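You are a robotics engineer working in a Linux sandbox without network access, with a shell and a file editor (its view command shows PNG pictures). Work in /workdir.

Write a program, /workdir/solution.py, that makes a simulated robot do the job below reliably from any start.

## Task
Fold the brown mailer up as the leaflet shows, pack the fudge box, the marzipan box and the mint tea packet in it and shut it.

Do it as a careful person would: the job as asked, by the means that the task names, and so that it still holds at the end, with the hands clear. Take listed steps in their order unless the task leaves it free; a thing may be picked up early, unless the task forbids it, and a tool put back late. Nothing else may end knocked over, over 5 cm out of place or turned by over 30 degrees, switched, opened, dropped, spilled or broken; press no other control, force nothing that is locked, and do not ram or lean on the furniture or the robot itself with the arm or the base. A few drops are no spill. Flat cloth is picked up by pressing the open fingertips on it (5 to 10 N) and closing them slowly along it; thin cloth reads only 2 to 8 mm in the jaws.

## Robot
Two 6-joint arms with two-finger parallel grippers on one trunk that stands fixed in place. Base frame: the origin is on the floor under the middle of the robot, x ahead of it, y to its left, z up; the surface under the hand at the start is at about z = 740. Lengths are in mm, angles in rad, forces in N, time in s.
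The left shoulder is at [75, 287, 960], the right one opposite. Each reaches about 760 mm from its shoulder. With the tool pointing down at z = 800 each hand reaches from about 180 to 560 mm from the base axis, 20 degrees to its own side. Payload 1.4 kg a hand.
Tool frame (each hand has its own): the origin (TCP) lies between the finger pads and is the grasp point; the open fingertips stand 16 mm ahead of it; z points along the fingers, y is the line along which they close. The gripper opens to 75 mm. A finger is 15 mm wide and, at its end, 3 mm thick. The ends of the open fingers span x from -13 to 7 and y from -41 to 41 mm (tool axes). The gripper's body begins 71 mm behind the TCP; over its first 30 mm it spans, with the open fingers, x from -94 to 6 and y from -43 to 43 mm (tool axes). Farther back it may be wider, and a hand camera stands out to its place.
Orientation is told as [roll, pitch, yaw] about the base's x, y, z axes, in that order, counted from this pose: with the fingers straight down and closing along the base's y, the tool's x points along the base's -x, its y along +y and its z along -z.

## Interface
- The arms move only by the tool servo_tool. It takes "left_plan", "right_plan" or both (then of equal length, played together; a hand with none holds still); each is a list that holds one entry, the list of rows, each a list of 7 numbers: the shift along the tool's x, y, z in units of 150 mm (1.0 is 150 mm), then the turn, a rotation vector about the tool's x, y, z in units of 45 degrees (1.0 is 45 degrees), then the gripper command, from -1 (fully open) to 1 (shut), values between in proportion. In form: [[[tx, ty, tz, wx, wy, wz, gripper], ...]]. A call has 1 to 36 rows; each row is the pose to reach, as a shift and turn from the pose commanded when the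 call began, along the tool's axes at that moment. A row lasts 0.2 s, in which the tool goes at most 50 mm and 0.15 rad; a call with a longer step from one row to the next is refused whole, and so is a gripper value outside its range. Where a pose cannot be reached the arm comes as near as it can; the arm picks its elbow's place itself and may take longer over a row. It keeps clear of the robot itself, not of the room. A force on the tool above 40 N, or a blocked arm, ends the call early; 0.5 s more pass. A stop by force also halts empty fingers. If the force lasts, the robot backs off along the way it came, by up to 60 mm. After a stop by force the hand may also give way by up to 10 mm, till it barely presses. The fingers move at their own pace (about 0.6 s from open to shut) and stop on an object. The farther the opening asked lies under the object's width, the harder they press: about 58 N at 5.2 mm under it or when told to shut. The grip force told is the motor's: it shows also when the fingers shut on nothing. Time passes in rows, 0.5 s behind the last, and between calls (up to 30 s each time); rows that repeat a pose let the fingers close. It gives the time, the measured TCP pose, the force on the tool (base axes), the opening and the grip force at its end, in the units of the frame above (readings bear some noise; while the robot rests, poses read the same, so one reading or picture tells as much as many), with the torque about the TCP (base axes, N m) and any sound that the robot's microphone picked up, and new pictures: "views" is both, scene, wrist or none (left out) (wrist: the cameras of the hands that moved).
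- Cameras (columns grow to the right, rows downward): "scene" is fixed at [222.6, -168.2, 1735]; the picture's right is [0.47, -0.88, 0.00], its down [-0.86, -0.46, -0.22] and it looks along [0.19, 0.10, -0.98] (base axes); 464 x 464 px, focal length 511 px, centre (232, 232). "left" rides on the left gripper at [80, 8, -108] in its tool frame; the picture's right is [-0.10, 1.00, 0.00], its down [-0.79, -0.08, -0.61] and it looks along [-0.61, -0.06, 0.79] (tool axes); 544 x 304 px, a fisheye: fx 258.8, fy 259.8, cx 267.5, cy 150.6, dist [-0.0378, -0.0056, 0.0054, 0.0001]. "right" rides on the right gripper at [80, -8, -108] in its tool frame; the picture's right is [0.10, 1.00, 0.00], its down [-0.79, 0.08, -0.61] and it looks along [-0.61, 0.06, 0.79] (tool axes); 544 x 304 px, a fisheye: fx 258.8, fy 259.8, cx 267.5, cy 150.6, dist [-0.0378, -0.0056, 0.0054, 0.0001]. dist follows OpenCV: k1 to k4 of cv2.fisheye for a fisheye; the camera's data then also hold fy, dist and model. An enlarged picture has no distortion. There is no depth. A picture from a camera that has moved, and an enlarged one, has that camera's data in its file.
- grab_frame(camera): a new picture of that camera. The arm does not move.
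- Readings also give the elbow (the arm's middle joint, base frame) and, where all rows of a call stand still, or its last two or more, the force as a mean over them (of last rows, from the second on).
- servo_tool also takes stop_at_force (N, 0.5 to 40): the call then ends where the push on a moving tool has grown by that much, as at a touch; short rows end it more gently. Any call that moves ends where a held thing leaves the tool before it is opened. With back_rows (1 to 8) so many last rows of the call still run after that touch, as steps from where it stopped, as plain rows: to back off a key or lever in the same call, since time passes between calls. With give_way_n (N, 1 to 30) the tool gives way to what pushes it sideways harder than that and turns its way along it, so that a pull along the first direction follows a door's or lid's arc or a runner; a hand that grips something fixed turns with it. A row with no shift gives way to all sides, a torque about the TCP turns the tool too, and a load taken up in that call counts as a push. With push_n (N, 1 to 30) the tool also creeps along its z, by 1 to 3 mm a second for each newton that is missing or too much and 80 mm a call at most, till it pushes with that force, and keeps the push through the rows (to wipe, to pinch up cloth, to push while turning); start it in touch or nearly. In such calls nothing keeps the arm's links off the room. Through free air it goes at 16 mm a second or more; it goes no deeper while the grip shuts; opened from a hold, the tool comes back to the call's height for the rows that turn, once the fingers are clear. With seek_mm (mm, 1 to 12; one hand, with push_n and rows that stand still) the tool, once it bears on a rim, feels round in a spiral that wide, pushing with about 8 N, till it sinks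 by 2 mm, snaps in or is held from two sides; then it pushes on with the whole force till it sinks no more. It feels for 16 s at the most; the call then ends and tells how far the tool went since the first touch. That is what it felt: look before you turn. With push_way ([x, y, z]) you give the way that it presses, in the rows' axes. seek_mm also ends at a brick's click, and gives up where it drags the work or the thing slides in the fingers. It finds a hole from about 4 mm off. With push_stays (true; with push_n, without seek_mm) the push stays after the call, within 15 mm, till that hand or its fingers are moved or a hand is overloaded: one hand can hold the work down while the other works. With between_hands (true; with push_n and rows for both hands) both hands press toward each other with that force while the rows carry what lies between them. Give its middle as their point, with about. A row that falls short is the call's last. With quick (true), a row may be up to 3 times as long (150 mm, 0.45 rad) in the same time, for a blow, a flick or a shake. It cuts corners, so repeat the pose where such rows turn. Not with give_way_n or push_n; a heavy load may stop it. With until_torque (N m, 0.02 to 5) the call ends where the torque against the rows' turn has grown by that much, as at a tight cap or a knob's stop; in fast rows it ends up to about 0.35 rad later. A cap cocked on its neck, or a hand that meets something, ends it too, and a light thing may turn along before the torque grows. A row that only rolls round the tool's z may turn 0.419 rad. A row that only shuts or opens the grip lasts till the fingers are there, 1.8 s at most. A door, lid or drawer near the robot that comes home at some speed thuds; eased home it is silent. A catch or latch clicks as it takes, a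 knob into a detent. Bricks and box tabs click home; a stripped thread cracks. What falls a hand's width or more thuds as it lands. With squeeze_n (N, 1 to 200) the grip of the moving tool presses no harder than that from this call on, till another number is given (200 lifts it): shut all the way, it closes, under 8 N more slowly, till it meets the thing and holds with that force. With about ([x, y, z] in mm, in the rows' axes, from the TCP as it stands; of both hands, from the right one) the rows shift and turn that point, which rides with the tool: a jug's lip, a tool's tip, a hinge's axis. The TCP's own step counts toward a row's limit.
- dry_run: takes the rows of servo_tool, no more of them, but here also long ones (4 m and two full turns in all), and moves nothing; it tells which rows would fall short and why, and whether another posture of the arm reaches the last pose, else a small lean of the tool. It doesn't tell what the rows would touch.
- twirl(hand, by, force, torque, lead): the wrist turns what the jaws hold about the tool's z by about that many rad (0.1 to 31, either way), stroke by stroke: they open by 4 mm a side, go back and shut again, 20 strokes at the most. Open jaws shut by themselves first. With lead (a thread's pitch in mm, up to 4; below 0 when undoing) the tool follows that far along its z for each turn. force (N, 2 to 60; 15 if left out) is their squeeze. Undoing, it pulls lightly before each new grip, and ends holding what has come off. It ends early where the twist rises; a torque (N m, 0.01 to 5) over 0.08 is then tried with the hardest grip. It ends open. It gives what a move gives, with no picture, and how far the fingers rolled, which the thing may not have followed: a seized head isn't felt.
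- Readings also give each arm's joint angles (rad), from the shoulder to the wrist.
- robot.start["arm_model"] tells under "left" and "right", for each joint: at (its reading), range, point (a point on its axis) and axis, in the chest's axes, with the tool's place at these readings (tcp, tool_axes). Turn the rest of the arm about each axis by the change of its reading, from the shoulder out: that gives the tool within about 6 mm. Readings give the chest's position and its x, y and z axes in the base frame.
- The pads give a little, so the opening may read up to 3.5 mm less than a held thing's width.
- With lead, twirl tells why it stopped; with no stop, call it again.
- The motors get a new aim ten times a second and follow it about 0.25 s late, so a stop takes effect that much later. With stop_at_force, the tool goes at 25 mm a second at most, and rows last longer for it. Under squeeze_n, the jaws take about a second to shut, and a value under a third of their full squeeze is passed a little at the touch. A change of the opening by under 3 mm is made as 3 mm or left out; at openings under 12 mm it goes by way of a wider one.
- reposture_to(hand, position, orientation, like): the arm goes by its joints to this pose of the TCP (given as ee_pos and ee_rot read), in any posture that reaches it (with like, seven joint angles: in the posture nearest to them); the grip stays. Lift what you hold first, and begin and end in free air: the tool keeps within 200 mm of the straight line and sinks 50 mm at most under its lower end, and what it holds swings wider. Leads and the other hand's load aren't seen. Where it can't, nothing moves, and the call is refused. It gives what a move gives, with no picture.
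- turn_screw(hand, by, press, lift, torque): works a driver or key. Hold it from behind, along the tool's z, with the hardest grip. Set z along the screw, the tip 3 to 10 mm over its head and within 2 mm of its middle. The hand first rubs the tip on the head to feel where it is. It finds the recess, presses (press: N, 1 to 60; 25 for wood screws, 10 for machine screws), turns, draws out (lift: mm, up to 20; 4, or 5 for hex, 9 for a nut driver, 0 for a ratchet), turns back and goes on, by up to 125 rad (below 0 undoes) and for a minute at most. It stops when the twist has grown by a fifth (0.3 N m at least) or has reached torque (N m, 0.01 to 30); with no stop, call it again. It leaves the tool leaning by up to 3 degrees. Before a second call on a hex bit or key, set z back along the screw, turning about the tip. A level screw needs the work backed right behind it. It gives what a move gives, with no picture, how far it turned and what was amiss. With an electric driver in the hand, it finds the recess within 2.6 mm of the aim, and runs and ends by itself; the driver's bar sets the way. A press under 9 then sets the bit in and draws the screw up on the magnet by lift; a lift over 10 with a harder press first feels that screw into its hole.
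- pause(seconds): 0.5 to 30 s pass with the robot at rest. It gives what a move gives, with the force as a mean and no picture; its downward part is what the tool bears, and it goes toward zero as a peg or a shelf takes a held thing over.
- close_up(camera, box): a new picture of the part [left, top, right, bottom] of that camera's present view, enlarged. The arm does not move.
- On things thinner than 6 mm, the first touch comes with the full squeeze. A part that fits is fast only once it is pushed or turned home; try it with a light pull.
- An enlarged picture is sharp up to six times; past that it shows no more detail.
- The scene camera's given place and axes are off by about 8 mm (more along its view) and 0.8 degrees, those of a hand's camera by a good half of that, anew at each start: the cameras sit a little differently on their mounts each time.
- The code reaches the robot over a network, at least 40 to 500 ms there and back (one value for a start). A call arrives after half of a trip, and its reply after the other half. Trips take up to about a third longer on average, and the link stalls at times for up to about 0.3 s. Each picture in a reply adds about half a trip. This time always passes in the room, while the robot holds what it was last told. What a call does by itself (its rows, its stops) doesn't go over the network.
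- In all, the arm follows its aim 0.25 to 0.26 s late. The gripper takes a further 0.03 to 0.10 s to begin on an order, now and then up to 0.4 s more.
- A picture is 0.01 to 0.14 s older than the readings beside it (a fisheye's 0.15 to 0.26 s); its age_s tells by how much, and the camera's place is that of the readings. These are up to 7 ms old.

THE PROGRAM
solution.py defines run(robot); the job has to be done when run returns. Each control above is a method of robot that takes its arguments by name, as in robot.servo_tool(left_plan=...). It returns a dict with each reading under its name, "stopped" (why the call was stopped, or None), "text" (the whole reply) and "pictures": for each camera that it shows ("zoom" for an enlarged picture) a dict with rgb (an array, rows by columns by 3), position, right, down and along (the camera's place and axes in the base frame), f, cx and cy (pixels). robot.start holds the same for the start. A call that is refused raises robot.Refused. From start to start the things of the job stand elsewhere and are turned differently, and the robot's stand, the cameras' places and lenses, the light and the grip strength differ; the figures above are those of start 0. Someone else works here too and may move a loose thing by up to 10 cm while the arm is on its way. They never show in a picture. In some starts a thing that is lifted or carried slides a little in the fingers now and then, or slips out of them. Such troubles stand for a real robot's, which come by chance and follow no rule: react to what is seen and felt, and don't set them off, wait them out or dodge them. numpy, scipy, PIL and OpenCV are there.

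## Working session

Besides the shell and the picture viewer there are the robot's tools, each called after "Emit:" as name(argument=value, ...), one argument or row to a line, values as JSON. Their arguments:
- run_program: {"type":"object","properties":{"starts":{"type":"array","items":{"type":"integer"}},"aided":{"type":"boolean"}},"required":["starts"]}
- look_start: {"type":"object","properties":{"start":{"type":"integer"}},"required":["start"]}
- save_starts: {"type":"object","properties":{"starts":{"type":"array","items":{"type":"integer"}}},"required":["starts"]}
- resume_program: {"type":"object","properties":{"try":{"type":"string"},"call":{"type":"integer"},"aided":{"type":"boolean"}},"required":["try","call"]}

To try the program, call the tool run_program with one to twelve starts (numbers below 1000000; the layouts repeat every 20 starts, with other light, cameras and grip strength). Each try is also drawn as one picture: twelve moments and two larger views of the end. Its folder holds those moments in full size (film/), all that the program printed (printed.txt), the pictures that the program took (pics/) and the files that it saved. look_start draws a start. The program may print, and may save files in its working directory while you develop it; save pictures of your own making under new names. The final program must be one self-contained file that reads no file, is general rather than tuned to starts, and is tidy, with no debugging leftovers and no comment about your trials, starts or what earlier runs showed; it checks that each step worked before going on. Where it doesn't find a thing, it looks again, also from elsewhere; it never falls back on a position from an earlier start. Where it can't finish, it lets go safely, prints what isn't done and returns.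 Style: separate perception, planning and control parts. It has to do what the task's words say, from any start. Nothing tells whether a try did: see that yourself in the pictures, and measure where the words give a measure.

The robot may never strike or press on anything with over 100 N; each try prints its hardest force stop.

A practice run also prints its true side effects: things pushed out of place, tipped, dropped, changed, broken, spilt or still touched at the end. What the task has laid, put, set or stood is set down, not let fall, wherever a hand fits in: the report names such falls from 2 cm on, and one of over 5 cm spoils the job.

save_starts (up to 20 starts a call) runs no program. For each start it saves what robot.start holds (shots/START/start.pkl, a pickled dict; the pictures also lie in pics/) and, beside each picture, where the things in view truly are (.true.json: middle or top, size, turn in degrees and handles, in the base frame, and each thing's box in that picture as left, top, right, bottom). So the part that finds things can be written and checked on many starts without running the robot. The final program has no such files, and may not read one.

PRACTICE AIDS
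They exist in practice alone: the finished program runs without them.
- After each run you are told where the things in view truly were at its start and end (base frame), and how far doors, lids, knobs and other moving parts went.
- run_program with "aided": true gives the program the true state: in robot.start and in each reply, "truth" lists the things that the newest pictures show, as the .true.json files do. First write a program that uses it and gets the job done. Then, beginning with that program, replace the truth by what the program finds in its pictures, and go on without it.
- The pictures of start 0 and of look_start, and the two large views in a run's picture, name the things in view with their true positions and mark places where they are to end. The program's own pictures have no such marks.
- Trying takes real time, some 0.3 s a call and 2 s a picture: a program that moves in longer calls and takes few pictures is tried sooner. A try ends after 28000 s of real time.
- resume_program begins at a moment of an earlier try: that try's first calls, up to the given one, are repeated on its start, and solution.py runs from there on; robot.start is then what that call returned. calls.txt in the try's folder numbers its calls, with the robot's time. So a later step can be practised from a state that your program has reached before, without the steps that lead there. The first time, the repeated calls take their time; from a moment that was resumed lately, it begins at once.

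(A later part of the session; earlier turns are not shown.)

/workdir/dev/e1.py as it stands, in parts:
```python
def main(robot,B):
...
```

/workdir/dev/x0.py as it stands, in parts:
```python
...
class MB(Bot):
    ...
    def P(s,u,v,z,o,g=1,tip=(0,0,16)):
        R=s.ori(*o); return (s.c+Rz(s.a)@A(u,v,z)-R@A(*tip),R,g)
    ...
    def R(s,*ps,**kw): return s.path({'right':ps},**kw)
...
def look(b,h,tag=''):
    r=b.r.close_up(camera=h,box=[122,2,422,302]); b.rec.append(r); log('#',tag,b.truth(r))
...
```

```bash
cd /workdir; ls; cat dev/x0.py; cat dev/e1.py; cat mk.sh; cat lg
```

```text
dev
lg
mk.sh
pics
runs
shots
solution.py
start0
tmp
import numpy as np, pickle, os, time
from scipy.spatial.transform import Rotation as Rot
R0=np.diag([-1.,1,-1])
def rpy2R(r): return Rot.from_euler('xyz',r).as_matrix()@R0
def R2rpy(R): return Rot.from_matrix(R@R0).as_euler('xyz')
LOG=open('log.txt','w')
def log(*a):
    print(*a,file=LOG); LOG.flush()
np.set_printoptions(precision=1,suppress=True,linewidth=200)
class Bot:
    def __init__(s,robot):
        s.r=robot; s.last=robot.start; s.cmd={}; s.g={}; s.rec=[]
        for h in('left','right'):
            s.cmd[h]=s.meas(h); s.g[h]=-1
    def meas(s,h): return np.array(s.last[h+'_ee_pos'],float),rpy2R(s.last[h+'_ee_rot'])
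    def rows(s,h,poses):
        p0,Q=s.cmd[h]
        return [list(map(float,np.r_[Q.T@(p-p0)/150,Rot.from_matrix(Q.T@R).as_rotvec()/(np.pi/4),g])) for p,R,g in poses]
    def move(s,tg,step=30,hold=0,**kw):
        n=1
        for h,(p,R,g) in tg.items():
            p0,Q=s.cmd[h]
            n=max(n,int(np.ceil(np.linalg.norm(p-p0)/step)),int(np.ceil(Rot.from_matrix(Q.T@R).magnitude()/0.13)))
        P={}
        for h,(p,R,g) in tg.items():
            p0,Q=s.cmd[h]; w=Rot.from_matrix(Q.T@R).as_rotvec()
            P[h]=[(p0+(p-p0)*t,Q@Rot.from_rotvec(w*t).as_matrix(),g) for t in list(np.arange(1,n+1)/n)+[1]*hold]
        t0=time.time()
        r=s.r.servo_tool(**{h+'_plan':[s.rows(h,P[h])] for h in P},**kw)
        for h in P: s.cmd[h]=P[h][-1][:2]; s.g[h]=P[h][-1][2]
        s.last=r; s.rec.append({k:v for k,v in r.items()})
        for h in P:
            p,R=s.meas(h)
            log(h,n,'cmd',s.cmd[h][0],'err',p-s.cmd[h][0],np.degrees(Rot.from_matrix(R@s.cmd[h][1].T).as_rotvec()),'F',r[h+'_wrist_force'],'w',r[h+'_width'],r['stopped'],'t',r['clock'],round(time.time()-t0,2))
        return r
A=lambda *a:np.array(a,float)
def Rz(a): return Rot.from_rotvec([0,0,a]).as_matrix()
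SH={'brown mailer ':'','left ':'L','right ':'R','front ':'f','back ':'b','outer wall':'out','inner wall':'in','wall top':'top','wall':'W','lid wing':'wing'}
def short(n):
    for a,b in SH.items(): n=n.replace(a,b)
    return n
class MB(Bot):
    def __init__(s,robot,c=None,a=None):
        Bot.__init__(s,robot); s.ang={}; s.kin={h:Kin(robot.start,h) for h in ('left','right')}
        s.truth(robot.start)
        if c is None: s.c=A(*s.tc[:2],740); s.a=s.ta
        else: s.c=A(*c,740); s.a=np.radians(a)
    def truth(s,r):
        o=[]
        for t in r.get('truth',[]):
            if t['name']=='brown mailer': s.tc=A(*t['centre']); s.ta=np.radians(t['yaw']+90); o.append('M%s%d t%s'%(A(*t['centre']),t['yaw']+90,t['tilt']))
            elif 'now' in t and 'mailer' in t['name']:
                s.ang[short(t['name'])]=t['now']
                if abs(t['now'])>0.5: o.append('%s=%.0f'%(short(t['name']),t['now']))
        return ' '.join(sorted(o))
    def ori(s,yaw,lu=0,lv=0):
        return Rz(s.a)@Rot.from_rotvec(np.radians([-lv,lu,0])).as_matrix()@Rz(np.radians(yaw))@R0
    def P(s,u,v,z,o,g=1,tip=(0,0,16)):
        R=s.ori(*o); return (s.c+Rz(s.a)@A(u,v,z)-R@A(*tip),R,g)
    def tip(s,h,tip=(0,0,16)):
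        p,R=s.meas(h); return Rz(s.a).T@(p+R@A(*tip)-s.c)
    def path(s,P,step=30,hold=0,rot=0.13,tag='',**kw):
        K=max(len(v) for v in P.values()); out={h:[] for h in P}; cur={h:s.cmd[h] for h in P}
        for k in range(K):
            tg={h:P[h][min(k,len(P[h])-1)] for h in P}; n=1
            for h,(p,R,g) in tg.items():
                n=max(n,int(np.ceil(np.linalg.norm(p-cur[h][0])/step)),int(np.ceil(Rot.from_matrix(cur[h][1].T@R).magnitude()/rot)))
            for h,(p,R,g) in tg.items():
                p0,Q=cur[h]; w=Rot.from_matrix(Q.T@R).as_rotvec()
                out[h]+=[(p0+(p-p0)*t,Q@Rot.from_rotvec(w*t).as_matrix(),g) for t in np.arange(1,n+1)/n]; cur[h]=(p,R)
        for h in P: out[h]+=[out[h][-1]]*hold
        N=len(out[h]); views=kw.pop('views',None)
        for i in range(0,N,36):
            k2=dict(kw)
            if views and i+36>=N: k2['views']=views
            r=s.r.servo_tool(**{h+'_plan':[s.rows(h,out[h][i:i+36])] for h in P},**k2)
            s.last=r; s.rec.append(r)
            for h in P: s.cmd[h]=out[h][i:i+36][-1][:2]; s.g[h]=out[h][-1][2]
            r['cmd']=dict(s.cmd)
            if r['stopped']:
                for h in P: s.cmd[h]=s.meas(h)
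                break
        t='#%d %s '%(len(s.rec),tag)
        for h in P:
            p,R=s.meas(h); Q=Rz(s.a).T
            t+='%s%s e%s F%s w%.0f '%(h[0].upper(),s.tip(h).round(),(Q@(p-s.cmd[h][0])).round(),(Q@r[h+'_wrist_force']).round(0),r[h+'_width'])
        ex={k:v for k,v in r.items() if not any(k.endswith(e) for e in ('stopped','text','clock','_pos','_rot','_force','_torque','_width','angles','_elbow','z of','position','axes','truth','pictures','cmd','mean force'))}
        log(t,r['stopped'] or '',s.truth(r) if views else '',ex or '')
        if any('short' in str(v) for v in ex.values()): raise RuntimeError('short')
        return r
    def F(s,h,pose,f,at=(0,0,16)):
        p,R,g=pose; K=s.kin[h]
        q,m=K.ik(p,R,A(*s.last[h+'_joint angles'])[[0,1,3,4,5,6]])
        _,_,pts,axs=K.fk(q)
        tau=np.cross(axs,p+R@A(*at)-pts)@(Rz(s.a)@A(*f))/1000
        p2,R2,_,_=K.fk(q+tau/A(320,320,320,15,15,10))
        return p2,R2,g
    def L(s,*ps,**kw): return s.path({'left':ps},**kw)
    def R(s,*ps,**kw): return s.path({'right':ps},**kw)
    def zoom(s,h,half=40,c=None):
        c=c or {'right':(261,122),'left':(268,122)}[h]
        r=s.r.close_up(camera=h,box=[c[0]-half,c[1]-half,c[0]+half,c[1]+half]); s.rec.append(r); return r
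class Kin:
    def __init__(s,start,h):
        m=start['arm_model'][h]; idx=[0,1,3,4,5,6]; o=A(*start['chest position'])
        s.q0=A(*m['at'])[idx]; s.lim=A(*m['range'])[idx]; s.pt=A(*m['point'])[idx]+o
        s.ax=A(*m['axis'])[idx]; s.ax/=np.linalg.norm(s.ax,axis=1)[:,None]
        s.p=A(*m['tcp'])+o; s.R=Rot.from_matrix(A(*m['tool_axes']).T).as_matrix()
    def fk(s,q):
        R=np.eye(3); t=np.zeros(3); pts=[]; axs=[]
        for i in range(6):
            pts.append(R@s.pt[i]+t); axs.append(R@s.ax[i])
            Q=cv2.Rodrigues(s.ax[i]*(q[i]-s.q0[i]))[0]
            t=t+R@(s.pt[i]-Q@s.pt[i]); R=R@Q
        return R@s.p+t,R@s.R,np.array(pts),np.array(axs)
    def ik(s,p,R,q=None):
        q=(s.q0 if q is None else q).copy()
        for it in range(60):
            P,Q,pts,axs=s.fk(q)
            e=np.r_[(p-P)/200,cv2.Rodrigues(R@Q.T)[0].ravel()]
            if np.abs(e).max()<1e-4: break
            J=np.r_[np.cross(axs,P-pts).T/200,axs.T]
            d=np.linalg.solve(J.T@J+1e-4*np.eye(6),J.T@e)
            q+=d*min(1,0.4/np.abs(d).max())
        return q,np.minimum(q-s.lim[:,0],s.lim[:,1]-q).min() if np.abs(e).max()<1e-3 else -9
import cv2

def run(robot):
    import traceback
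    B=[]
    try: main(robot,B)
    except Exception: log(traceback.format_exc()[-200:])
    pickle.dump((robot.start,[{k:({c:{a:v for a,v in p.items() if a!='rgb'} for c,p in v.items()} if k=='pictures' else v) for k,v in r.items()} for r in B[0].rec]),open('rec.pkl','wb'))
def PZ(b,tip_uvz,zdir,ydir,w=0,tip=(0,0,16)):
    z=A(*zdir); z/=np.linalg.norm(z); y=A(*ydir); y-=z*(y@z); y/=np.linalg.norm(y)
    R=Rz(b.a)@np.c_[np.cross(y,z),y,z]
    return b.c+Rz(b.a)@A(*tip_uvz)-R@A(*tip),R,1-w/37.5
UP=A(0,0,1)
def look(b,h,tag=''):
    r=b.r.close_up(camera=h,box=[122,2,422,302]); b.rec.append(r); log('#',tag,b.truth(r))
def lift(b,h,edge,d,L,push,T,end,s=1,lean=9,side=10,w=30,watch=0,over=25,da=3.):
    edge=A(*edge,0); d=A(*d,0); e=np.cross(UP,d); l=np.radians(lean)
    zd=-(UP*np.cos(l)+d*np.sin(l)+e*np.tan(np.radians(side))); tip=(0,s*w/2,16)
    Q=lambda p,f=(0,0,0):b.F(h,PZ(b,p,zd,s*(d+e*np.tan(np.radians(12*np.sign(side)))),w,tip),f,tip)
    p=edge+7*d
    b.path({h:[Q(p+UP*over),Q(p+UP*25)]})
    r=b.path({h:[Q(p+UP*10),Q(p-UP*2)]},step=5,hold=1)
    z0=b.tip(h,tip)[2]+0.12*(r[h+'_wrist_force'][2]-3)
    b.path({h:[Q(edge+2*d+z0*UP,-5*UP),Q(edge+z0*UP,-push*d-8*UP)]},step=6)
    c=b.tip(h,tip); c[2]=z0; hinge=c-L*d; log('contact',c)
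    W=[]
    for t in np.radians(np.arange(0,end+.1,da)):
        rad=d*np.cos(t)+UP*np.sin(t); tan=UP*np.cos(t)-d*np.sin(t)
        W.append(Q(hinge+L*rad,-push*rad+tan*T*min(1,t/0.25)))
    watch=watch or 99
    for i in range(0,len(W),watch): b.path({h:W[i:i+watch]},views='wrist')
    p=b.tip(h,tip)
    b.path({h:[Q(p+4*d),Q(p+25*d)]},step=10,views='wrist')
    return Q,hinge
def main(robot,B):
    b=MB(robot,(386,24),-7); P=b.P; B.append(b)
    b.cmd['right']=P(85,-160,32,(0,-5,-25))[:2]
    oR=(0,-5,-25)
    def push(v,z,hold,o=oR):
        b.R(P(85,-140,10,oR),P(85,-120,22,oR),P(85,v,z,o),step=8,hold=1,views='wrist')
        if hold: robot.pause(seconds=hold); look(b,'right','held')
        b.R(P(85,-150,z,oR),step=10,views='wrist')
    push(-85,32,0); push(-85,32,0); push(-85,32,25); push(-85,32,0)
    push(-60,32,0); push(-60,32,25)
    b.R(P(85,-120,22,oR),P(85,-60,32,oR),P(85,-50,20,oR),step=8,hold=1,views='wrist')
    b.R(P(85,-50,5,oR),step=8,hold=1,views='wrist')
    b.R(P(85,-50,-4,oR),step=8,hold=1,views='wrist')
    b.R(P(85,-55,32,oR),P(85,-150,40,oR),step=8,hold=1,views='wrist')
cat dev/x0.py dev/e1.py > solution.py
#!/bin/bash
d=$(ls -d /workdir/runs/${1}* | tail -1); cat $d/log.txt | sed 's/  */ /g; s/\[ /[/g; s/ \]/]/g; s/\. / /g; s/\.\]/]/g; s/\.0,/,/g' | paste -sd' ' | sed 's/#/\n#/g' | cut -c1-${2:-260}
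```

View /workdir/start0/pics/000_scene.png

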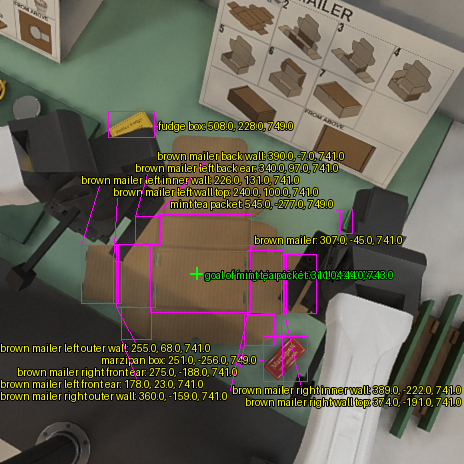

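View /workdir/tmp/blank.png

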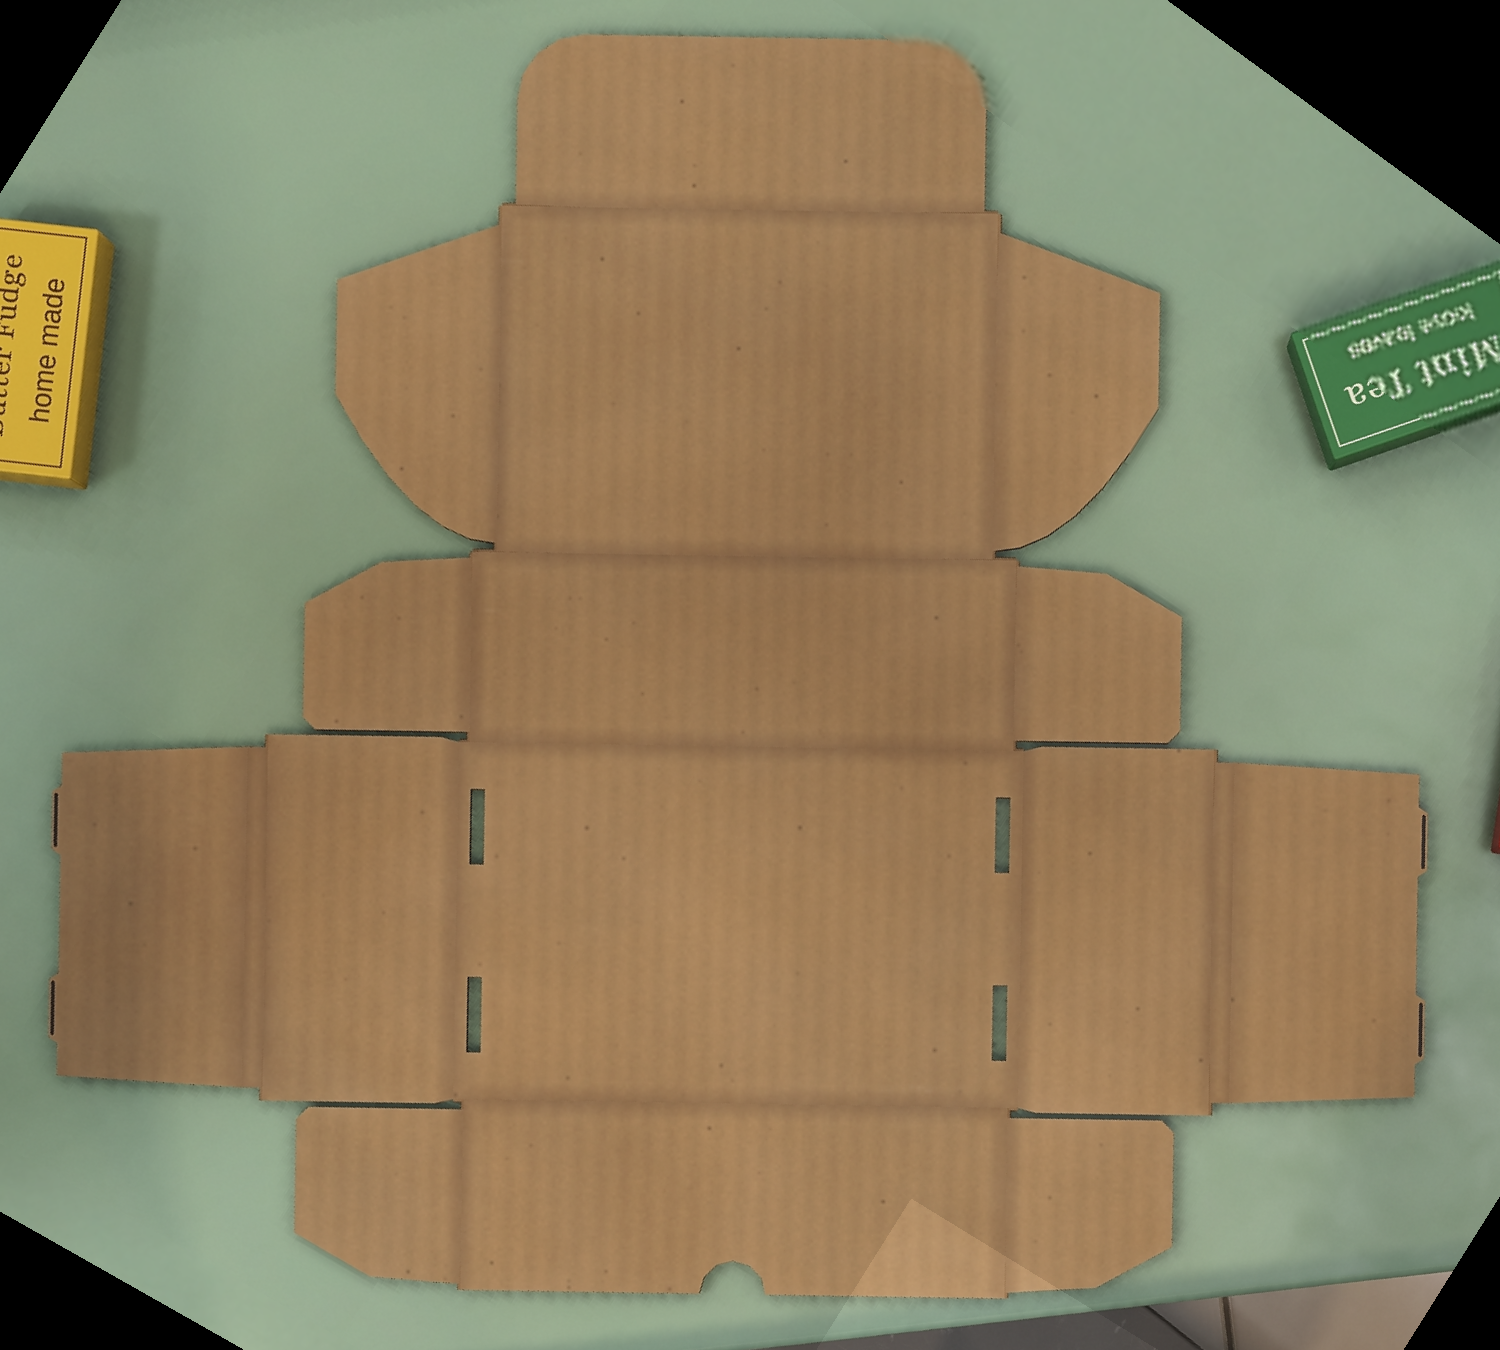

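```bash
cd /workdir; ls runs; ./lg 025 220; echo; ./lg 026 220; cat runs/025_start5/calls.txt | head -30; python3 -c "
import json
d=json.load(open('shots/5/pics/000_scene.true.json'))
for t in (d if isinstance(d,list) else d.get('things',d)): print(t)
" | cut -c1-420
```

```text
002_start5
003_start5
004_start5
005_start5
006_start5
007_start5
008_start5
009_start5
010_start5
011_start5
012_start5
013_start5
014_start5
015_start5
016_start5
017_start5
018_start5
019_start5
020_start5
021_start5
022_start5
023_start5
024_start5
025_start5
026_start5

#1 L[86 68 33] e[-4 3 3] F[-1 -1 2] w0 R[86 -148 151] e[1 2 1] F[-10 -4 -2] w0  
#2 L[87 41 1] e[-3 1 19] F[-2 7 26] w0  
#3 R[85 -140 30] e[-2 -3 3] F[-0 0 3] w30  
#4 R[87 -139 3] e[-1 -2 2] F[-1 -1 6] w30  
#5 R[85 -128 3] e[-6 -27 -5] F[-4 -12 9] w31  contact [82.5 -142.4 0.5] 
#6 R[86 -126 9] e[-7 -34 -15] F[1 -11 -4] w31 M[386 24 742]-7 t0 Rbear=3  
#7 R[86 -125 20] e[-7 -34 -14] F[3 -12 -2] w31 M[386 24 742]-7 t0 Rbear=16  
#8 R[85 -121 30] e[-6 -33 -11] F[1 -12 1] w31 M[386 24 742]-7 t0 Rbear=27  
#9 R[85 -116 39] e[-5 -31 -8] F[-2 -10 4] w31 M[386 24 742]-7 t0 Rbear=39  
#10 R[83 -142 36] e[-2 -1 -3] F[5 4 -2] w30 M[386 24 742]-7 t0 Rbear=16  
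#11 R[86 -164 32] e[0 -3 0] F[-1 -0 2] w0  
#12 R[81 -130 33] e[-3 -24 1] F[-5 -12 7] w0 M[386 24 742]-7 t0 Rbear=44  
#13 R[83 -164 28] e[-2 -3 -4] F[7 1 -2] w0 M[386 24 742]-7 t0 Rbear=19  
#14 R[83 -162 29] e[-2 -2 -3] F[7 1 -2] w0  
#15 R[81 -122 37] e[-4 -34 5] F[-3 -15 16] w0 M[386 24 742]-7 t0 Rbear=56  
#16 R[83 -162 29] e[-2 -2 -3] F[6 1 -2] w0 M[386 24 742]-7 t0 Rbear=25  
#17 R[82 -162 30] e[-2 -2 -2] F[6 2 -2] w0  
#18 R[86 -68 33] e[1 -0 1] F[-6 -6 1] w0 M[386 24 742]-7 t0 Rbear=131  
#19 R[83 -162 29] e[-2 -2 -3] F[6 2 -2] w0 M[386 24 742]-7 t0 Rbear=67  
#20 R[83 -161 29] e[-2 -1 -2] F[5 1 -3] w0 M[386 24 742]-7 t0 Rbear=67 


#1 R[79 -127 26] e[-6 -40 -6] F[-4 -23 17] w0 M[386 24 742]-7 t0 Rbear=43  
#2 R[83 -151 30] e[-2 -1 -2] F[6 1 -3] w0 M[386 24 742]-7 t0 Rbear=25  
#3 R[80 -127 26] e[-5 -39 -6] F[-4 -22 15] w0 M[386 24 742]-7 t0 Rbear=43  
#4 R[83 -150 29] e[-2 0 -3] F[6 3 -3] w0 M[386 24 742]-7 t0 Rbear=25  
#5 R[80 -127 25] e[-5 -40 -6] F[-4 -23 16] w0 M[386 24 742]-7 t0 Rbear=42  
# held M[386 24 742]-7 t0 Rbear=43 
#7 R[84 -151 29] e[-1 -1 -2] F[6 2 -3] w0 M[386 24 742]-7 t0 Rbear=25  
#8 R[80 -127 25] e[-5 -40 -6] F[-5 -22 15] w0 M[386 24 742]-7 t0 Rbear=42  
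#9 R[83 -151 30] e[-2 -1 -2] F[6 2 -1] w0 M[386 24 742]-7 t0 Rbear=25  
#10 R[79 -126 20] e[-6 -62 -11] F[-4 -28 16] w0 M[387 28 742]-7 t0 Rbear=36  
#11 R[83 -151 29] e[-2 -1 -3] F[6 4 -3] w0 M[387 28 742]-7 t0 Rbear=25  
#12 R[79 -127 20] e[-6 -63 -11] F[-4 -28 15] w0 M[387 28 742]-7 t0 Rbear=34  
# held M[387 29 742]-7 t0 Rbear=34 
#14 R[84 -151 29] e[-1 -1 -3] F[6 3 -3] w0 M[387 29 742]-7 t0 Rbear=25  
#15 R[84 -54 20] e[-2 -3 -0] F[-7 -3 1] w0 M[388 36 742]-8 t0 Rbear=12  
#16 R[86 -52 6] e[1 -2 1] F[-1 0 3] w0 M[388 36 742]-8 t0 Rbear=12  
#17 R[84 -51 3] e[-1 -1 7] F[-5 -8 14] w0 M[388 36 742]-8 t0 Rbear=12  
#18 R[87 -150 37] e[2 -0 -3] F[6 3 -3] w0 M[388 36 742]-8 t0 Rbear=12 
1 4.4 s servo_tool
2 6.5 s servo_tool
3 8.1 s servo_tool
4 10.3 s servo_tool
5 12.2 s servo_tool
6 13.6 s servo_tool
7 15.0 s servo_tool
8 16.4 s servo_tool
9 17.8 s servo_tool
10 19.8 s servo_tool
11 21.0 s servo_tool
12 24.4 s servo_tool
13 26.1 s servo_tool
14 26.9 s servo_tool
15 30.7 s servo_tool
16 33.0 s servo_tool
17 33.8 s servo_tool
18 38.0 s servo_tool
19 40.6 s servo_tool
20 47.4 s servo_tool
{'name': 'brown mailer', 'centre': [386.0, 24.0, 741.0], 'size': [186.0, 118.0, 3.0], 'yaw': -97.0, 'tilt': 0, 'foot_top_z': [740.0, 743.0], 'box': [188, 230, 275, 327]}
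{'name': 'fudge box', 'centre': [598.0, 234.0, 749.0], 'size': [82.0, 42.0, 18.0], 'yaw': -13.0, 'tilt': 0, 'foot_top_z': [740.0, 758.0], 'box': [227, 139, 265, 170]}
{'name': 'brown mailer inside', 'top': [390.0, 23.0, 743.0], 'size': [142.0, 91.0], 'yaw': -97.0}
{'name': 'marzipan box', 'centre': [415.0, -254.0, 749.0], 'size': [78.0, 36.0, 18.0], 'yaw': -15.0, 'tilt': 0, 'foot_top_z': [740.0, 758.0], 'box': [319, 354, 342, 377]}
{'name': 'mint tea packet', 'centre': [544.0, -218.0, 749.0], 'size': [74.0, 44.0, 18.0], 'yaw': 103.0, 'tilt': 0, 'foot_top_z': [740.0, 758.0], 'box': [335, 300, 375, 337]}
{'name': 'waste strainer', 'centre': [361.0, 481.0, 765.0], 'size': [60.0, 60.0, 19.0], 'yaw': -90.0, 'tilt': 0, 'foot_top_z': [756.0, 775.0], 'box': [91, 121, 116, 145]}
{'name': 'waste bowl', 'centre': [361.0, 571.0, 780.0], 'size': [60.0, 60.0, 48.0], 'yaw': -90.0, 'tilt': 0, 'foot_top_z': [756.0, 804.0], 'box': [80, 89, 93, 116]}
{'name': 'brown mailer right inner wall', 'centre': [362.0, -169.0, 741.0], 'handles': [[359.0, -192.0, 741.0]], 'moves': 'turns', 'axis': [-0.99, 0.13, 0.0], 'pivot': [366.0, -138.0, 741.0], 'now': 0.0, 'shut_open': [90.0, 0.0]}
{'name': 'brown mailer right front ear', 'centre': [283.0, -80.0, 741.0], 'handles': [[284.0, -101.0, 741.0]], 'moves': 'turns', 'axis': [-0.99, 0.13, 0.0], 'pivot': [284.0, -54.0, 741.0], 'now': -0.0, 'shut_open': [90.0, 0.0], 'box': [206, 327, 236, 359]}
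{'name': 'brown mailer right wall top', 'centre': [366.0, -135.0, 741.0], 'moves': 'turns', 'axis': [-0.99, 0.13, 0.0], 'pivot': [367.0, -131.0, 741.0], 'now': 0.0, 'shut_open': [90.0, 0.0]}
{'name': 'brown mailer right outer wall', 'centre': [370.0, -100.0, 741.0], 'moves': 'turns', 'axis': [-0.99, 0.13, 0.0], 'pivot': [375.0, -69.0, 741.0], 'now': -0.0, 'shut_open': [90.0, 0.0], 'box': [231, 300, 282, 353]}
{'name': 'thumb screw', 'centre': [451.0, 481.0, 779.0], 'size': [18.0, 18.0, 43.0], 'yaw': -90.0, 'tilt': 0, 'foot_top_z': [758.0, 801.0], 'box': [128, 102, 139, 115]}
{'name': 'brown mailer right back ear', 'centre': [460.0, -103.0, 741.0], 'handles': [[454.0, -123.0, 741.0]], 'moves': 'turns', 'axis': [-0.99, 0.13, 0.0], 'pivot': [465.0, -77.0, 741.0], 'now': 0.0, 'shut_open': [90.0, 0.0], 'box': [276, 285, 303, 307]}
{'name': 'waste gasket', 'centre': [451.0, 571.0, 765.0], 'size': [60.0, 60.0, 5.0], 'yaw': -90.0, 'tilt': 0, 'foot_top_z': [763.0, 768.0], 'box': [101, 75, 126, 98]}
{'name': 'brown mailer front wall', 'centre': [297.0, 35.0, 741.0], 'moves': 'turns', 'axis': [0.13, 0.99, 0.0], 'pivot': [328.0, 31.0, 741.0], 'now': 0.0, 'shut_open': [90.0, 0.0], 'box': [165, 258, 230, 341]}
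{'name': 'long slat', 'centre': [461.0, -353.0, 770.0], 'size': [278.0, 8.0, 45.0], 'yaw': -180.0, 'tilt': 0, 'foot_top_z': [748.0, 793.0], 'box': [318, 350, 425, 443]}
```

```bash
cd /workdir; ls runs/025_start5 runs/026_start5; cat runs/026_start5/printed.txt | head; for r in 008 009 010 011 012 013; do echo == $r; ./lg $r 200 | grep -i "Rin\|Rout\|Lin" | head -12; done
```

```text
runs/025_start5:
calls.txt
film
film.png
log.txt
pics
printed.txt
rec.pkl
solution.py

runs/026_start5:
calls.txt
film
film.png
log.txt
pics
printed.txt
rec.pkl
solution.py
== 008
== 009
== 010
== 011
== 012
== 013
```

```bash
cd /workdir; grep -l "Rin" runs/*/log.txt; sed -n '/^def main/,$p' runs/025_start5/solution.py; for f in $(grep -l "Rin" runs/*/log.txt); do echo $f; grep -o "R[a-z]*=[-0-9]*" $f | paste -sd' ' | cut -c1-600; done
```

```text
runs/014_start5/log.txt
def main(robot,B):
    b=MB(robot); P=b.P; B.append(b)
    oL=(-45,0,25)
    b.path({'left':[P(90,65,150,oL),P(90,65,30,oL)],'right':[P(85,-150,150,(0,0,0))]})
    b.L(P(90,40,20,oL),P(90,40,-18,oL),step=10,hold=1)
    Q,hg=lift(b,'right',(85,-144),(0,-1),54,11,3,45,s=-1,side=-10,watch=4,over=60)
    oR=(0,-5,-25)
    for t in (60,90,120):
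        t=np.radians(t); z=32; v=-90-z/np.tan(t)-4
        b.R(P(85,-160,z,oR),step=10); b.R(P(85,-155,6,oR),P(85,-140,10,oR),P(85,v,z,(0,-5,-15)),P(85,v+8,z,(0,-5,-10)),step=8,hold=1,views='wrist')
        b.R(P(85,-160,z,oR),step=10,views='wrist')
    b.R(P(85,-160,z,oR),hold=30,views='wrist')
runs/014_start5/log.txt
Rout=1 Rin=1 Rout=2 Rtop=1 Rin=1 Rtop=0 Rin=0 Rtop=0 Rin=0 Rout=1 Rtop=0 Rin=1 Rout=3 Rtop=1 Rin=2 Rout=5 Rtop=3 Rin=2 Rtop=2 Rin=5 Rtop=4 Rin=8 Rtop=7 Rin=13 Rtop=11 Rin=26 Rtop=13 Rin=89 Rout=3 Rtop=11 Rin=113 Rout=9 Rtop=11 Rin=85 Rtop=4 Rin=103 Rout=3 Rtop=7 Rin=103 Rout=3 Rtop=7
```

```bash
cd /workdir; python3 - <<'E'
s=open('dev/e1.py').read()
i=s.index('def main')
s=s[:i]+'''def main(robot,B):
    b=MB(robot,(386,24),-7); P=b.P; B.append(b)
    oR=(0,-5,-25)
    b.cmd['right']=P(85,-160,32,oR)[:2]
    o=(0,-5,-10)
    def push(v,z,hold):
        b.R(P(85,-110,32,o),P(85,min(v,-65),32,o),P(85,v,z,o),step=8,hold=1,views='wrist')
        if hold: robot.pause(seconds=hold); look(b,'right','held')
        b.R(P(85,min(v,-65),32,o),P(85,-130,32,o),step=10,views='wrist')
    push(-68,32,0); push(-68,32,25); push(-68,32,0)
    push(-55,20,0); push(-55,20,25)
    push(-55,8,0); push(-55,0,0); push(-55,-8,0); push(-55,-8,25)
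    robot.pause(seconds=30); look(b,'right','later')
'''
open('dev/e1.py','w').write(s)
E
sh mk.sh
```

```text
(no output)
```

Emit:
resume_program(
  try="025_start5",
  call=19,
  aided=true,
)

```text
start 5: the program ran to its end; ended at 201 s after 26 calls; force stops 0; side effects: gift box back is still touched; picture: runs/027_start5/film.png
truly, at the start (base frame, mm): brown mailer middle [386.0, 24.0, 741.0], turned -97.0 degrees; fudge box middle [598.0, 234.0, 749.0], turned -13.0 degrees; brown mailer inside top [390.0, 23.0, 743.0], turned -97.0 degrees; marzipan box middle [415.0, -254.0, 749.0], turned -15.0 degrees; mint tea packet middle [544.0, -218.0, 749.0], turned 103.0 degrees; waste strainer middle [361.0, 481.0, 765.0], turned -90.0 degrees; waste bowl middle [361.0, 571.0, 780.0], turned -90.0 degrees; brown mailer right inner wall middle [362.0, -169.0, 741.0], turned to 0.0 degrees (shut 90.0, open 0.0); brown mailer right front ear middle [283.0, -80.0, 741.0], turned to -0.0 degrees (shut 90.0, open 0.0); brown mailer right wall top middle [366.0, -135.0, 741.0], turned to 0.0 degrees (shut 90.0, open 0.0); brown mailer right outer wall middle [370.0, -100.0, 741.0], turned to -0.0 degrees (shut 90.0, open 0.0); thumb screw middle [451.0, 481.0, 779.0], turned -90.0 degrees; brown mailer right back ear middle [460.0, -103.0, 741.0], turned to 0.0 degrees (shut 90.0, open 0.0); waste gasket middle [451.0, 571.0, 765.0], turned -90.0 degrees; brown mailer front wall middle [297.0, 35.0, 741.0], turned to 0.0 degrees (shut 90.0, open 0.0); long slat middle [461.0, -353.0, 770.0], turned -180.0 degrees
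truly, at the end (base frame, mm): brown mailer middle [386.0, 22.0, 742.0], turned -97.0 degrees; fudge box middle [598.0, 234.0, 749.0], turned -13.0 degrees; brown mailer inside top [390.0, 22.0, 743.0], turned -97.0 degrees; marzipan box middle [415.0, -254.0, 749.0], turned -15.0 degrees; mint tea packet middle [544.0, -218.0, 749.0], turned 103.0 degrees; brown mailer right back ear middle [464.0, -72.0, 767.0], turned to 103.8 degrees (shut 90.0, open 0.0); brown mailer back wall middle [476.0, 11.0, 741.0], turned to -0.0 degrees (shut 90.0, open 0.0); brown mailer left back ear middle [489.0, 127.0, 742.0], turned to 0.1 degrees (shut 90.0, open 0.0); brown mailer right outer wall middle [371.0, -102.0, 742.0], turned to -0.0 degrees (shut 90.0, open 0.0); brown mailer right wall top middle [366.0, -136.0, 742.0], turned to -0.0 degrees (shut 90.0, open 0.0); brown mailer lid middle [564.0, 0.0, 742.0], turned to 0.0 degrees (shut 90.0, open 0.0); brown mailer left lid wing middle [578.0, 105.0, 742.0], turned to 0.1 degrees (shut 90.0, open 0.0); brown mailer right lid wing middle [552.0, -105.0, 742.0], turned to 0.1 degrees (shut 90.0, open 0.0); brown mailer right inner wall middle [362.0, -170.0, 742.0], turned to -0.0 degrees (shut 90.0, open 0.0); brown mailer left outer wall middle [402.0, 146.0, 742.0], turned to 0.0 degrees (shut 90.0, open 0.0); brown mailer left wall top middle [406.0, 181.0, 742.0], turned to -0.0 degrees (shut 90.0, open 0.0)
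truly, parts that move: brown mailer right inner wall turns from 90 (shut) to 0 (open) degrees: 0 at the start, 0 to 0 on the way, -0 at the end; brown mailer right front ear turns from 90 (shut) to 0 (open) degrees: -0 at the start, -0 to -0 on the way, -0 at the end; brown mailer right wall top turns from 90 (shut) to 0 (open) degrees: 0 at the start, 0 to 0 on the way, -0 at the end; brown mailer right outer wall turns from 90 (shut) to 0 (open) degrees: -0 at the start, -0 to -0 on the way, -0 at the end; brown mailer right back ear turns from 90 (shut) to 0 (open) degrees: 0 at the start, 0 to 172 on the way, 103.8 at the end; brown mailer front wall turns from 90 (shut) to 0 (open) degrees: 0 at the start, 0 to 0 on the way, 0 at the end; brown mailer back wall turns from 90 (shut) to 0 (open) degrees: -0 at the start, -0 to -0 on the way, -0 at the end; brown mailer left back ear turns from 90 (shut) to 0 (open) degrees: 0 at the start, 0 to 0.1 on the way, 0.1 at the end
```

```bash
cd /workdir; ./lg "" 200
```

```text
#1 R[86 -69 33] e[1 -1 1] F[-7 -7 2] w0 M[386 24 742]-7 t0 Rbear=130  
#2 R[83 -132 29] e[-2 -2 -3] F[7 4 -1] w0 M[386 24 742]-7 t0 Rbear=70  
#3 R[86 -69 33] e[1 -1 1] F[-7 -6 1] w0 M[386 24 742]-7 t0 Rbear=130  
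# held M[386 23 742]-7 t0 Rbear=132 
#5 R[82 -132 29] e[-3 -2 -3] F[7 4 -3] w0 M[386 23 742]-7 t0 Rbear=78  
#6 R[86 -69 33] e[1 -1 1] F[-6 -5 0] w0 M[386 23 742]-7 t0 Rbear=131  
#7 R[82 -132 28] e[-3 -2 -4] F[7 3 -3] w0 M[386 23 742]-7 t0 Rbear=78  
#8 R[84 -57 22] e[-1 -2 2] F[-7 -6 1] w0 M[386 23 742]-7 t0 Rbear=154  
#9 R[81 -132 29] e[-3 -1 -3] F[6 4 -2] w0 M[386 23 742]-7 t0 Rbear=84  
#10 R[85 -57 21] e[-0 -2 1] F[-8 -7 1] w0 M[386 23 742]-7 t0 Rbear=155  
# held M[386 23 742]-7 t0 Rbear=156 
#12 R[83 -132 29] e[-2 -1 -3] F[7 3 -2] w0 M[386 23 742]-7 t0 Rbear=94  
#13 R[84 -56 10] e[-1 -1 2] F[-6 -5 2] w0 M[386 23 742]-7 t0 Rbear=171  
#14 R[82 -132 29] e[-3 -2 -2] F[6 2 -2] w0 M[386 23 742]-7 t0 Rbear=97  
#15 R[83 -58 7] e[-2 -3 7] F[-5 -6 11] w0 M[386 23 742]-7 t0 Rbear=172  
#16 R[83 -132 29] e[-2 -1 -2] F[8 4 -3] w0 M[386 23 742]-7 t0 Rbear=100  
#17 R[81 -59 6] e[-3 -4 14] F[-3 -8 24] w0 M[386 23 742]-7 t0 Rbear=172  
#18 R[82 -132 29] e[-2 -2 -3] F[7 4 -2] w0 M[386 23 742]-7 t0 Rbear=102  
#19 R[82 -59 6] e[-3 -4 14] F[-4 -7 23] w0 M[386 23 742]-7 t0 Rbear=172  
# held M[386 23 742]-7 t0 Rbear=172 
#21 R[83 -132 29] e[-2 -2 -3] F[7 4 -2] w0 M[386 23 742]-7 t0 Rbear=104  
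# later M[386 22 742]-7 t0 Rbear=104
```

```bash
cd /workdir
for r in 019 020 021 023 024; do echo == $r; ./lg $r 170 | tail -n +4 | head -14; done
```

```text
== 019
== 020
== 021
#3 L tip[-31.7 -6.7 64.5] e[-1 2.5 -3.5] r1.5 F[5 -3 -3] w75  
#4 L tip[80 98.6 56.5] e[1 -1 1.8] r0.9 F[-11 3 2] w0  
#5 L tip[-20.9 83 93.2] e[-3.1 -0.2 -2.6] r1.1 F[5 -3 -0] w0  
#6 L tip[8.1 100.7 87.1] e[-0.2 2 -2] r1.5 F[-3 0 3] w75  
#7 L tip[28.7 19.4 59.5] e[-2.1 -1.4 -0.4] r1.1 F[2 -2 1] w75  
#8 L tip[60.5 90.9 103.4] e[-2.2 2.3 -3.2] r1.4 F[5 -3 -1] w0  
#9 L tip[39 67.2 63.9] e[-0.7 -1.8 1.9] r1.0 F[-1 -0 2] w0  
#10 L tip[25.3 88.8 64.6] e[1.2 -2.2 0.7] r1.2 F[-5 4 0] w0  
#11 L tip[-47.6 8.6 76.7] e[0.1 -1.8 0.3] r1.0 F[-6 6 1] w74  
#12 L tip[80.3 98.1 65.7] e[-0.3 1.4 -1.5] r1.0 F[0 -1 2] w74  
#13 L tip[30.3 42.1 57.7] e[1.1 -3.4 1.2] r0.9 F[-9 5 1] w0  
#14 L tip[59.9 22.5 56.2] e[-1.2 2.2 -4.2] r1.8 F[6 -3 -2] w75  
#15 L tip[-24.5 31.4 90.5] e[0.4 -1.9 -2.9] r1.0 F[0 -0 -3] w75  
#16 L tip[15.6 82.4 62.5] e[-1.3 1.3 -0.6] r1.3 F[-3 1 2] w0  
== 023
# push 10 lean 13 side 4 yaw 0 z0 2.5 cz 2.2 F[-10.1, -5.1, 6.4]: (0.3 s1.0 F-10,-2) (2.5 s1.2 F-10,-6) (5.8 s1.2 F-10,-4) (8.0 s1.4 F-10,-6) (10.7 s1.3 F-10,-5) (13.2 s1
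# push 10 lean 8 side 10 yaw 12 z0 2.5 cz 2.0 F[-11.9, -4, 6.2]: (1.2 s0.9 F-6,-4) (3.0 s1.3 F-8,-5) (5.3 s1.4 F-8,-4) (8.5 s1.5 F-10,-6) (10.7 s1.6 F-10,-5) (0.5 s21.9 F
# push 10 lean 8 side 10 yaw -12 z0 3.0 cz 2.8 F[-6.3, -0.6, 5.0]: (-0.0 s2.7 F-8,-2) (0.0 s9.0 F1,-5) M[389, 22, 741.0] -6.0 t0 
# push 6 lean 8 side 10 yaw 12 z0 2.3 cz 1.9 F[-6.9, -2, 5.1]: (1.3 s0.7 F-6,-4) (3.6 s1.0 F-5,-5) (6.6 s1.2 F-4,-5) (1.3 s12.5 F0,-2) (1.3 s16.2 F-1,-4) (1.3 s20.8 F2,-3
# push 6 lean 8 side 10 yaw -12 z0 3.1 cz 2.6 F[-7.2, -3.7, 7.4]: (0.4 s2.7 F0,-2) (0.0 s6.8 F-1,-3) M[389, 21, 741.0] -6.0 t0 
# push 10 lean 25 side 4 yaw 0 z0 2.0 cz 3.0 F[-5.8, 2.7, 3.3]: (0.0 s10.2 F1,-2) (0.0 s12.9 F-0,-3) M[389, 21, 741.0] -6.0 t0 
# push 15 lean 13 side 4 yaw 0 z0 2.3 cz 2.8 F[-10.7, 2, 2.5]: (0.6 s7.7 F0,1) (0.6 s14.6 F1,-3) M[397, 17, 741.0] -4.0 t0 fW=0
== 024
#3 R[-116 -27 29] e[-2 -0 1] F[0 -0 2] w30  
#4 R[-115 -29 4] e[-2 -1 4] F[-2 -3 10] w30  
#5 R[-106 -29 5] e[-18 -3 -2] F[-9 -5 6] w30  contact [-120.3 -31.6 2.6] 
#6 R[-103 -29 27] e[-21 -6 -9] F[-6 1 -3] w30 Lout=1 M[387 23 748]-7 t6 Rout=1 bW=6 fW=2  
#7 R[-97 -30 54] e[-22 -6 -9] F[-7 -1 -4] w30 Lout=2 M[389 23 755]-7 t14 Rout=2 bW=14 fW=6  
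#8 R[-68 -22 83] e[-3 1 -6] F[-1 -0 -3] w30 M[387 23 742]-7 t0 {'right hand out of reach, approached as far as the arm can': 'row 6 (row 6: the arm would meet the other a
```

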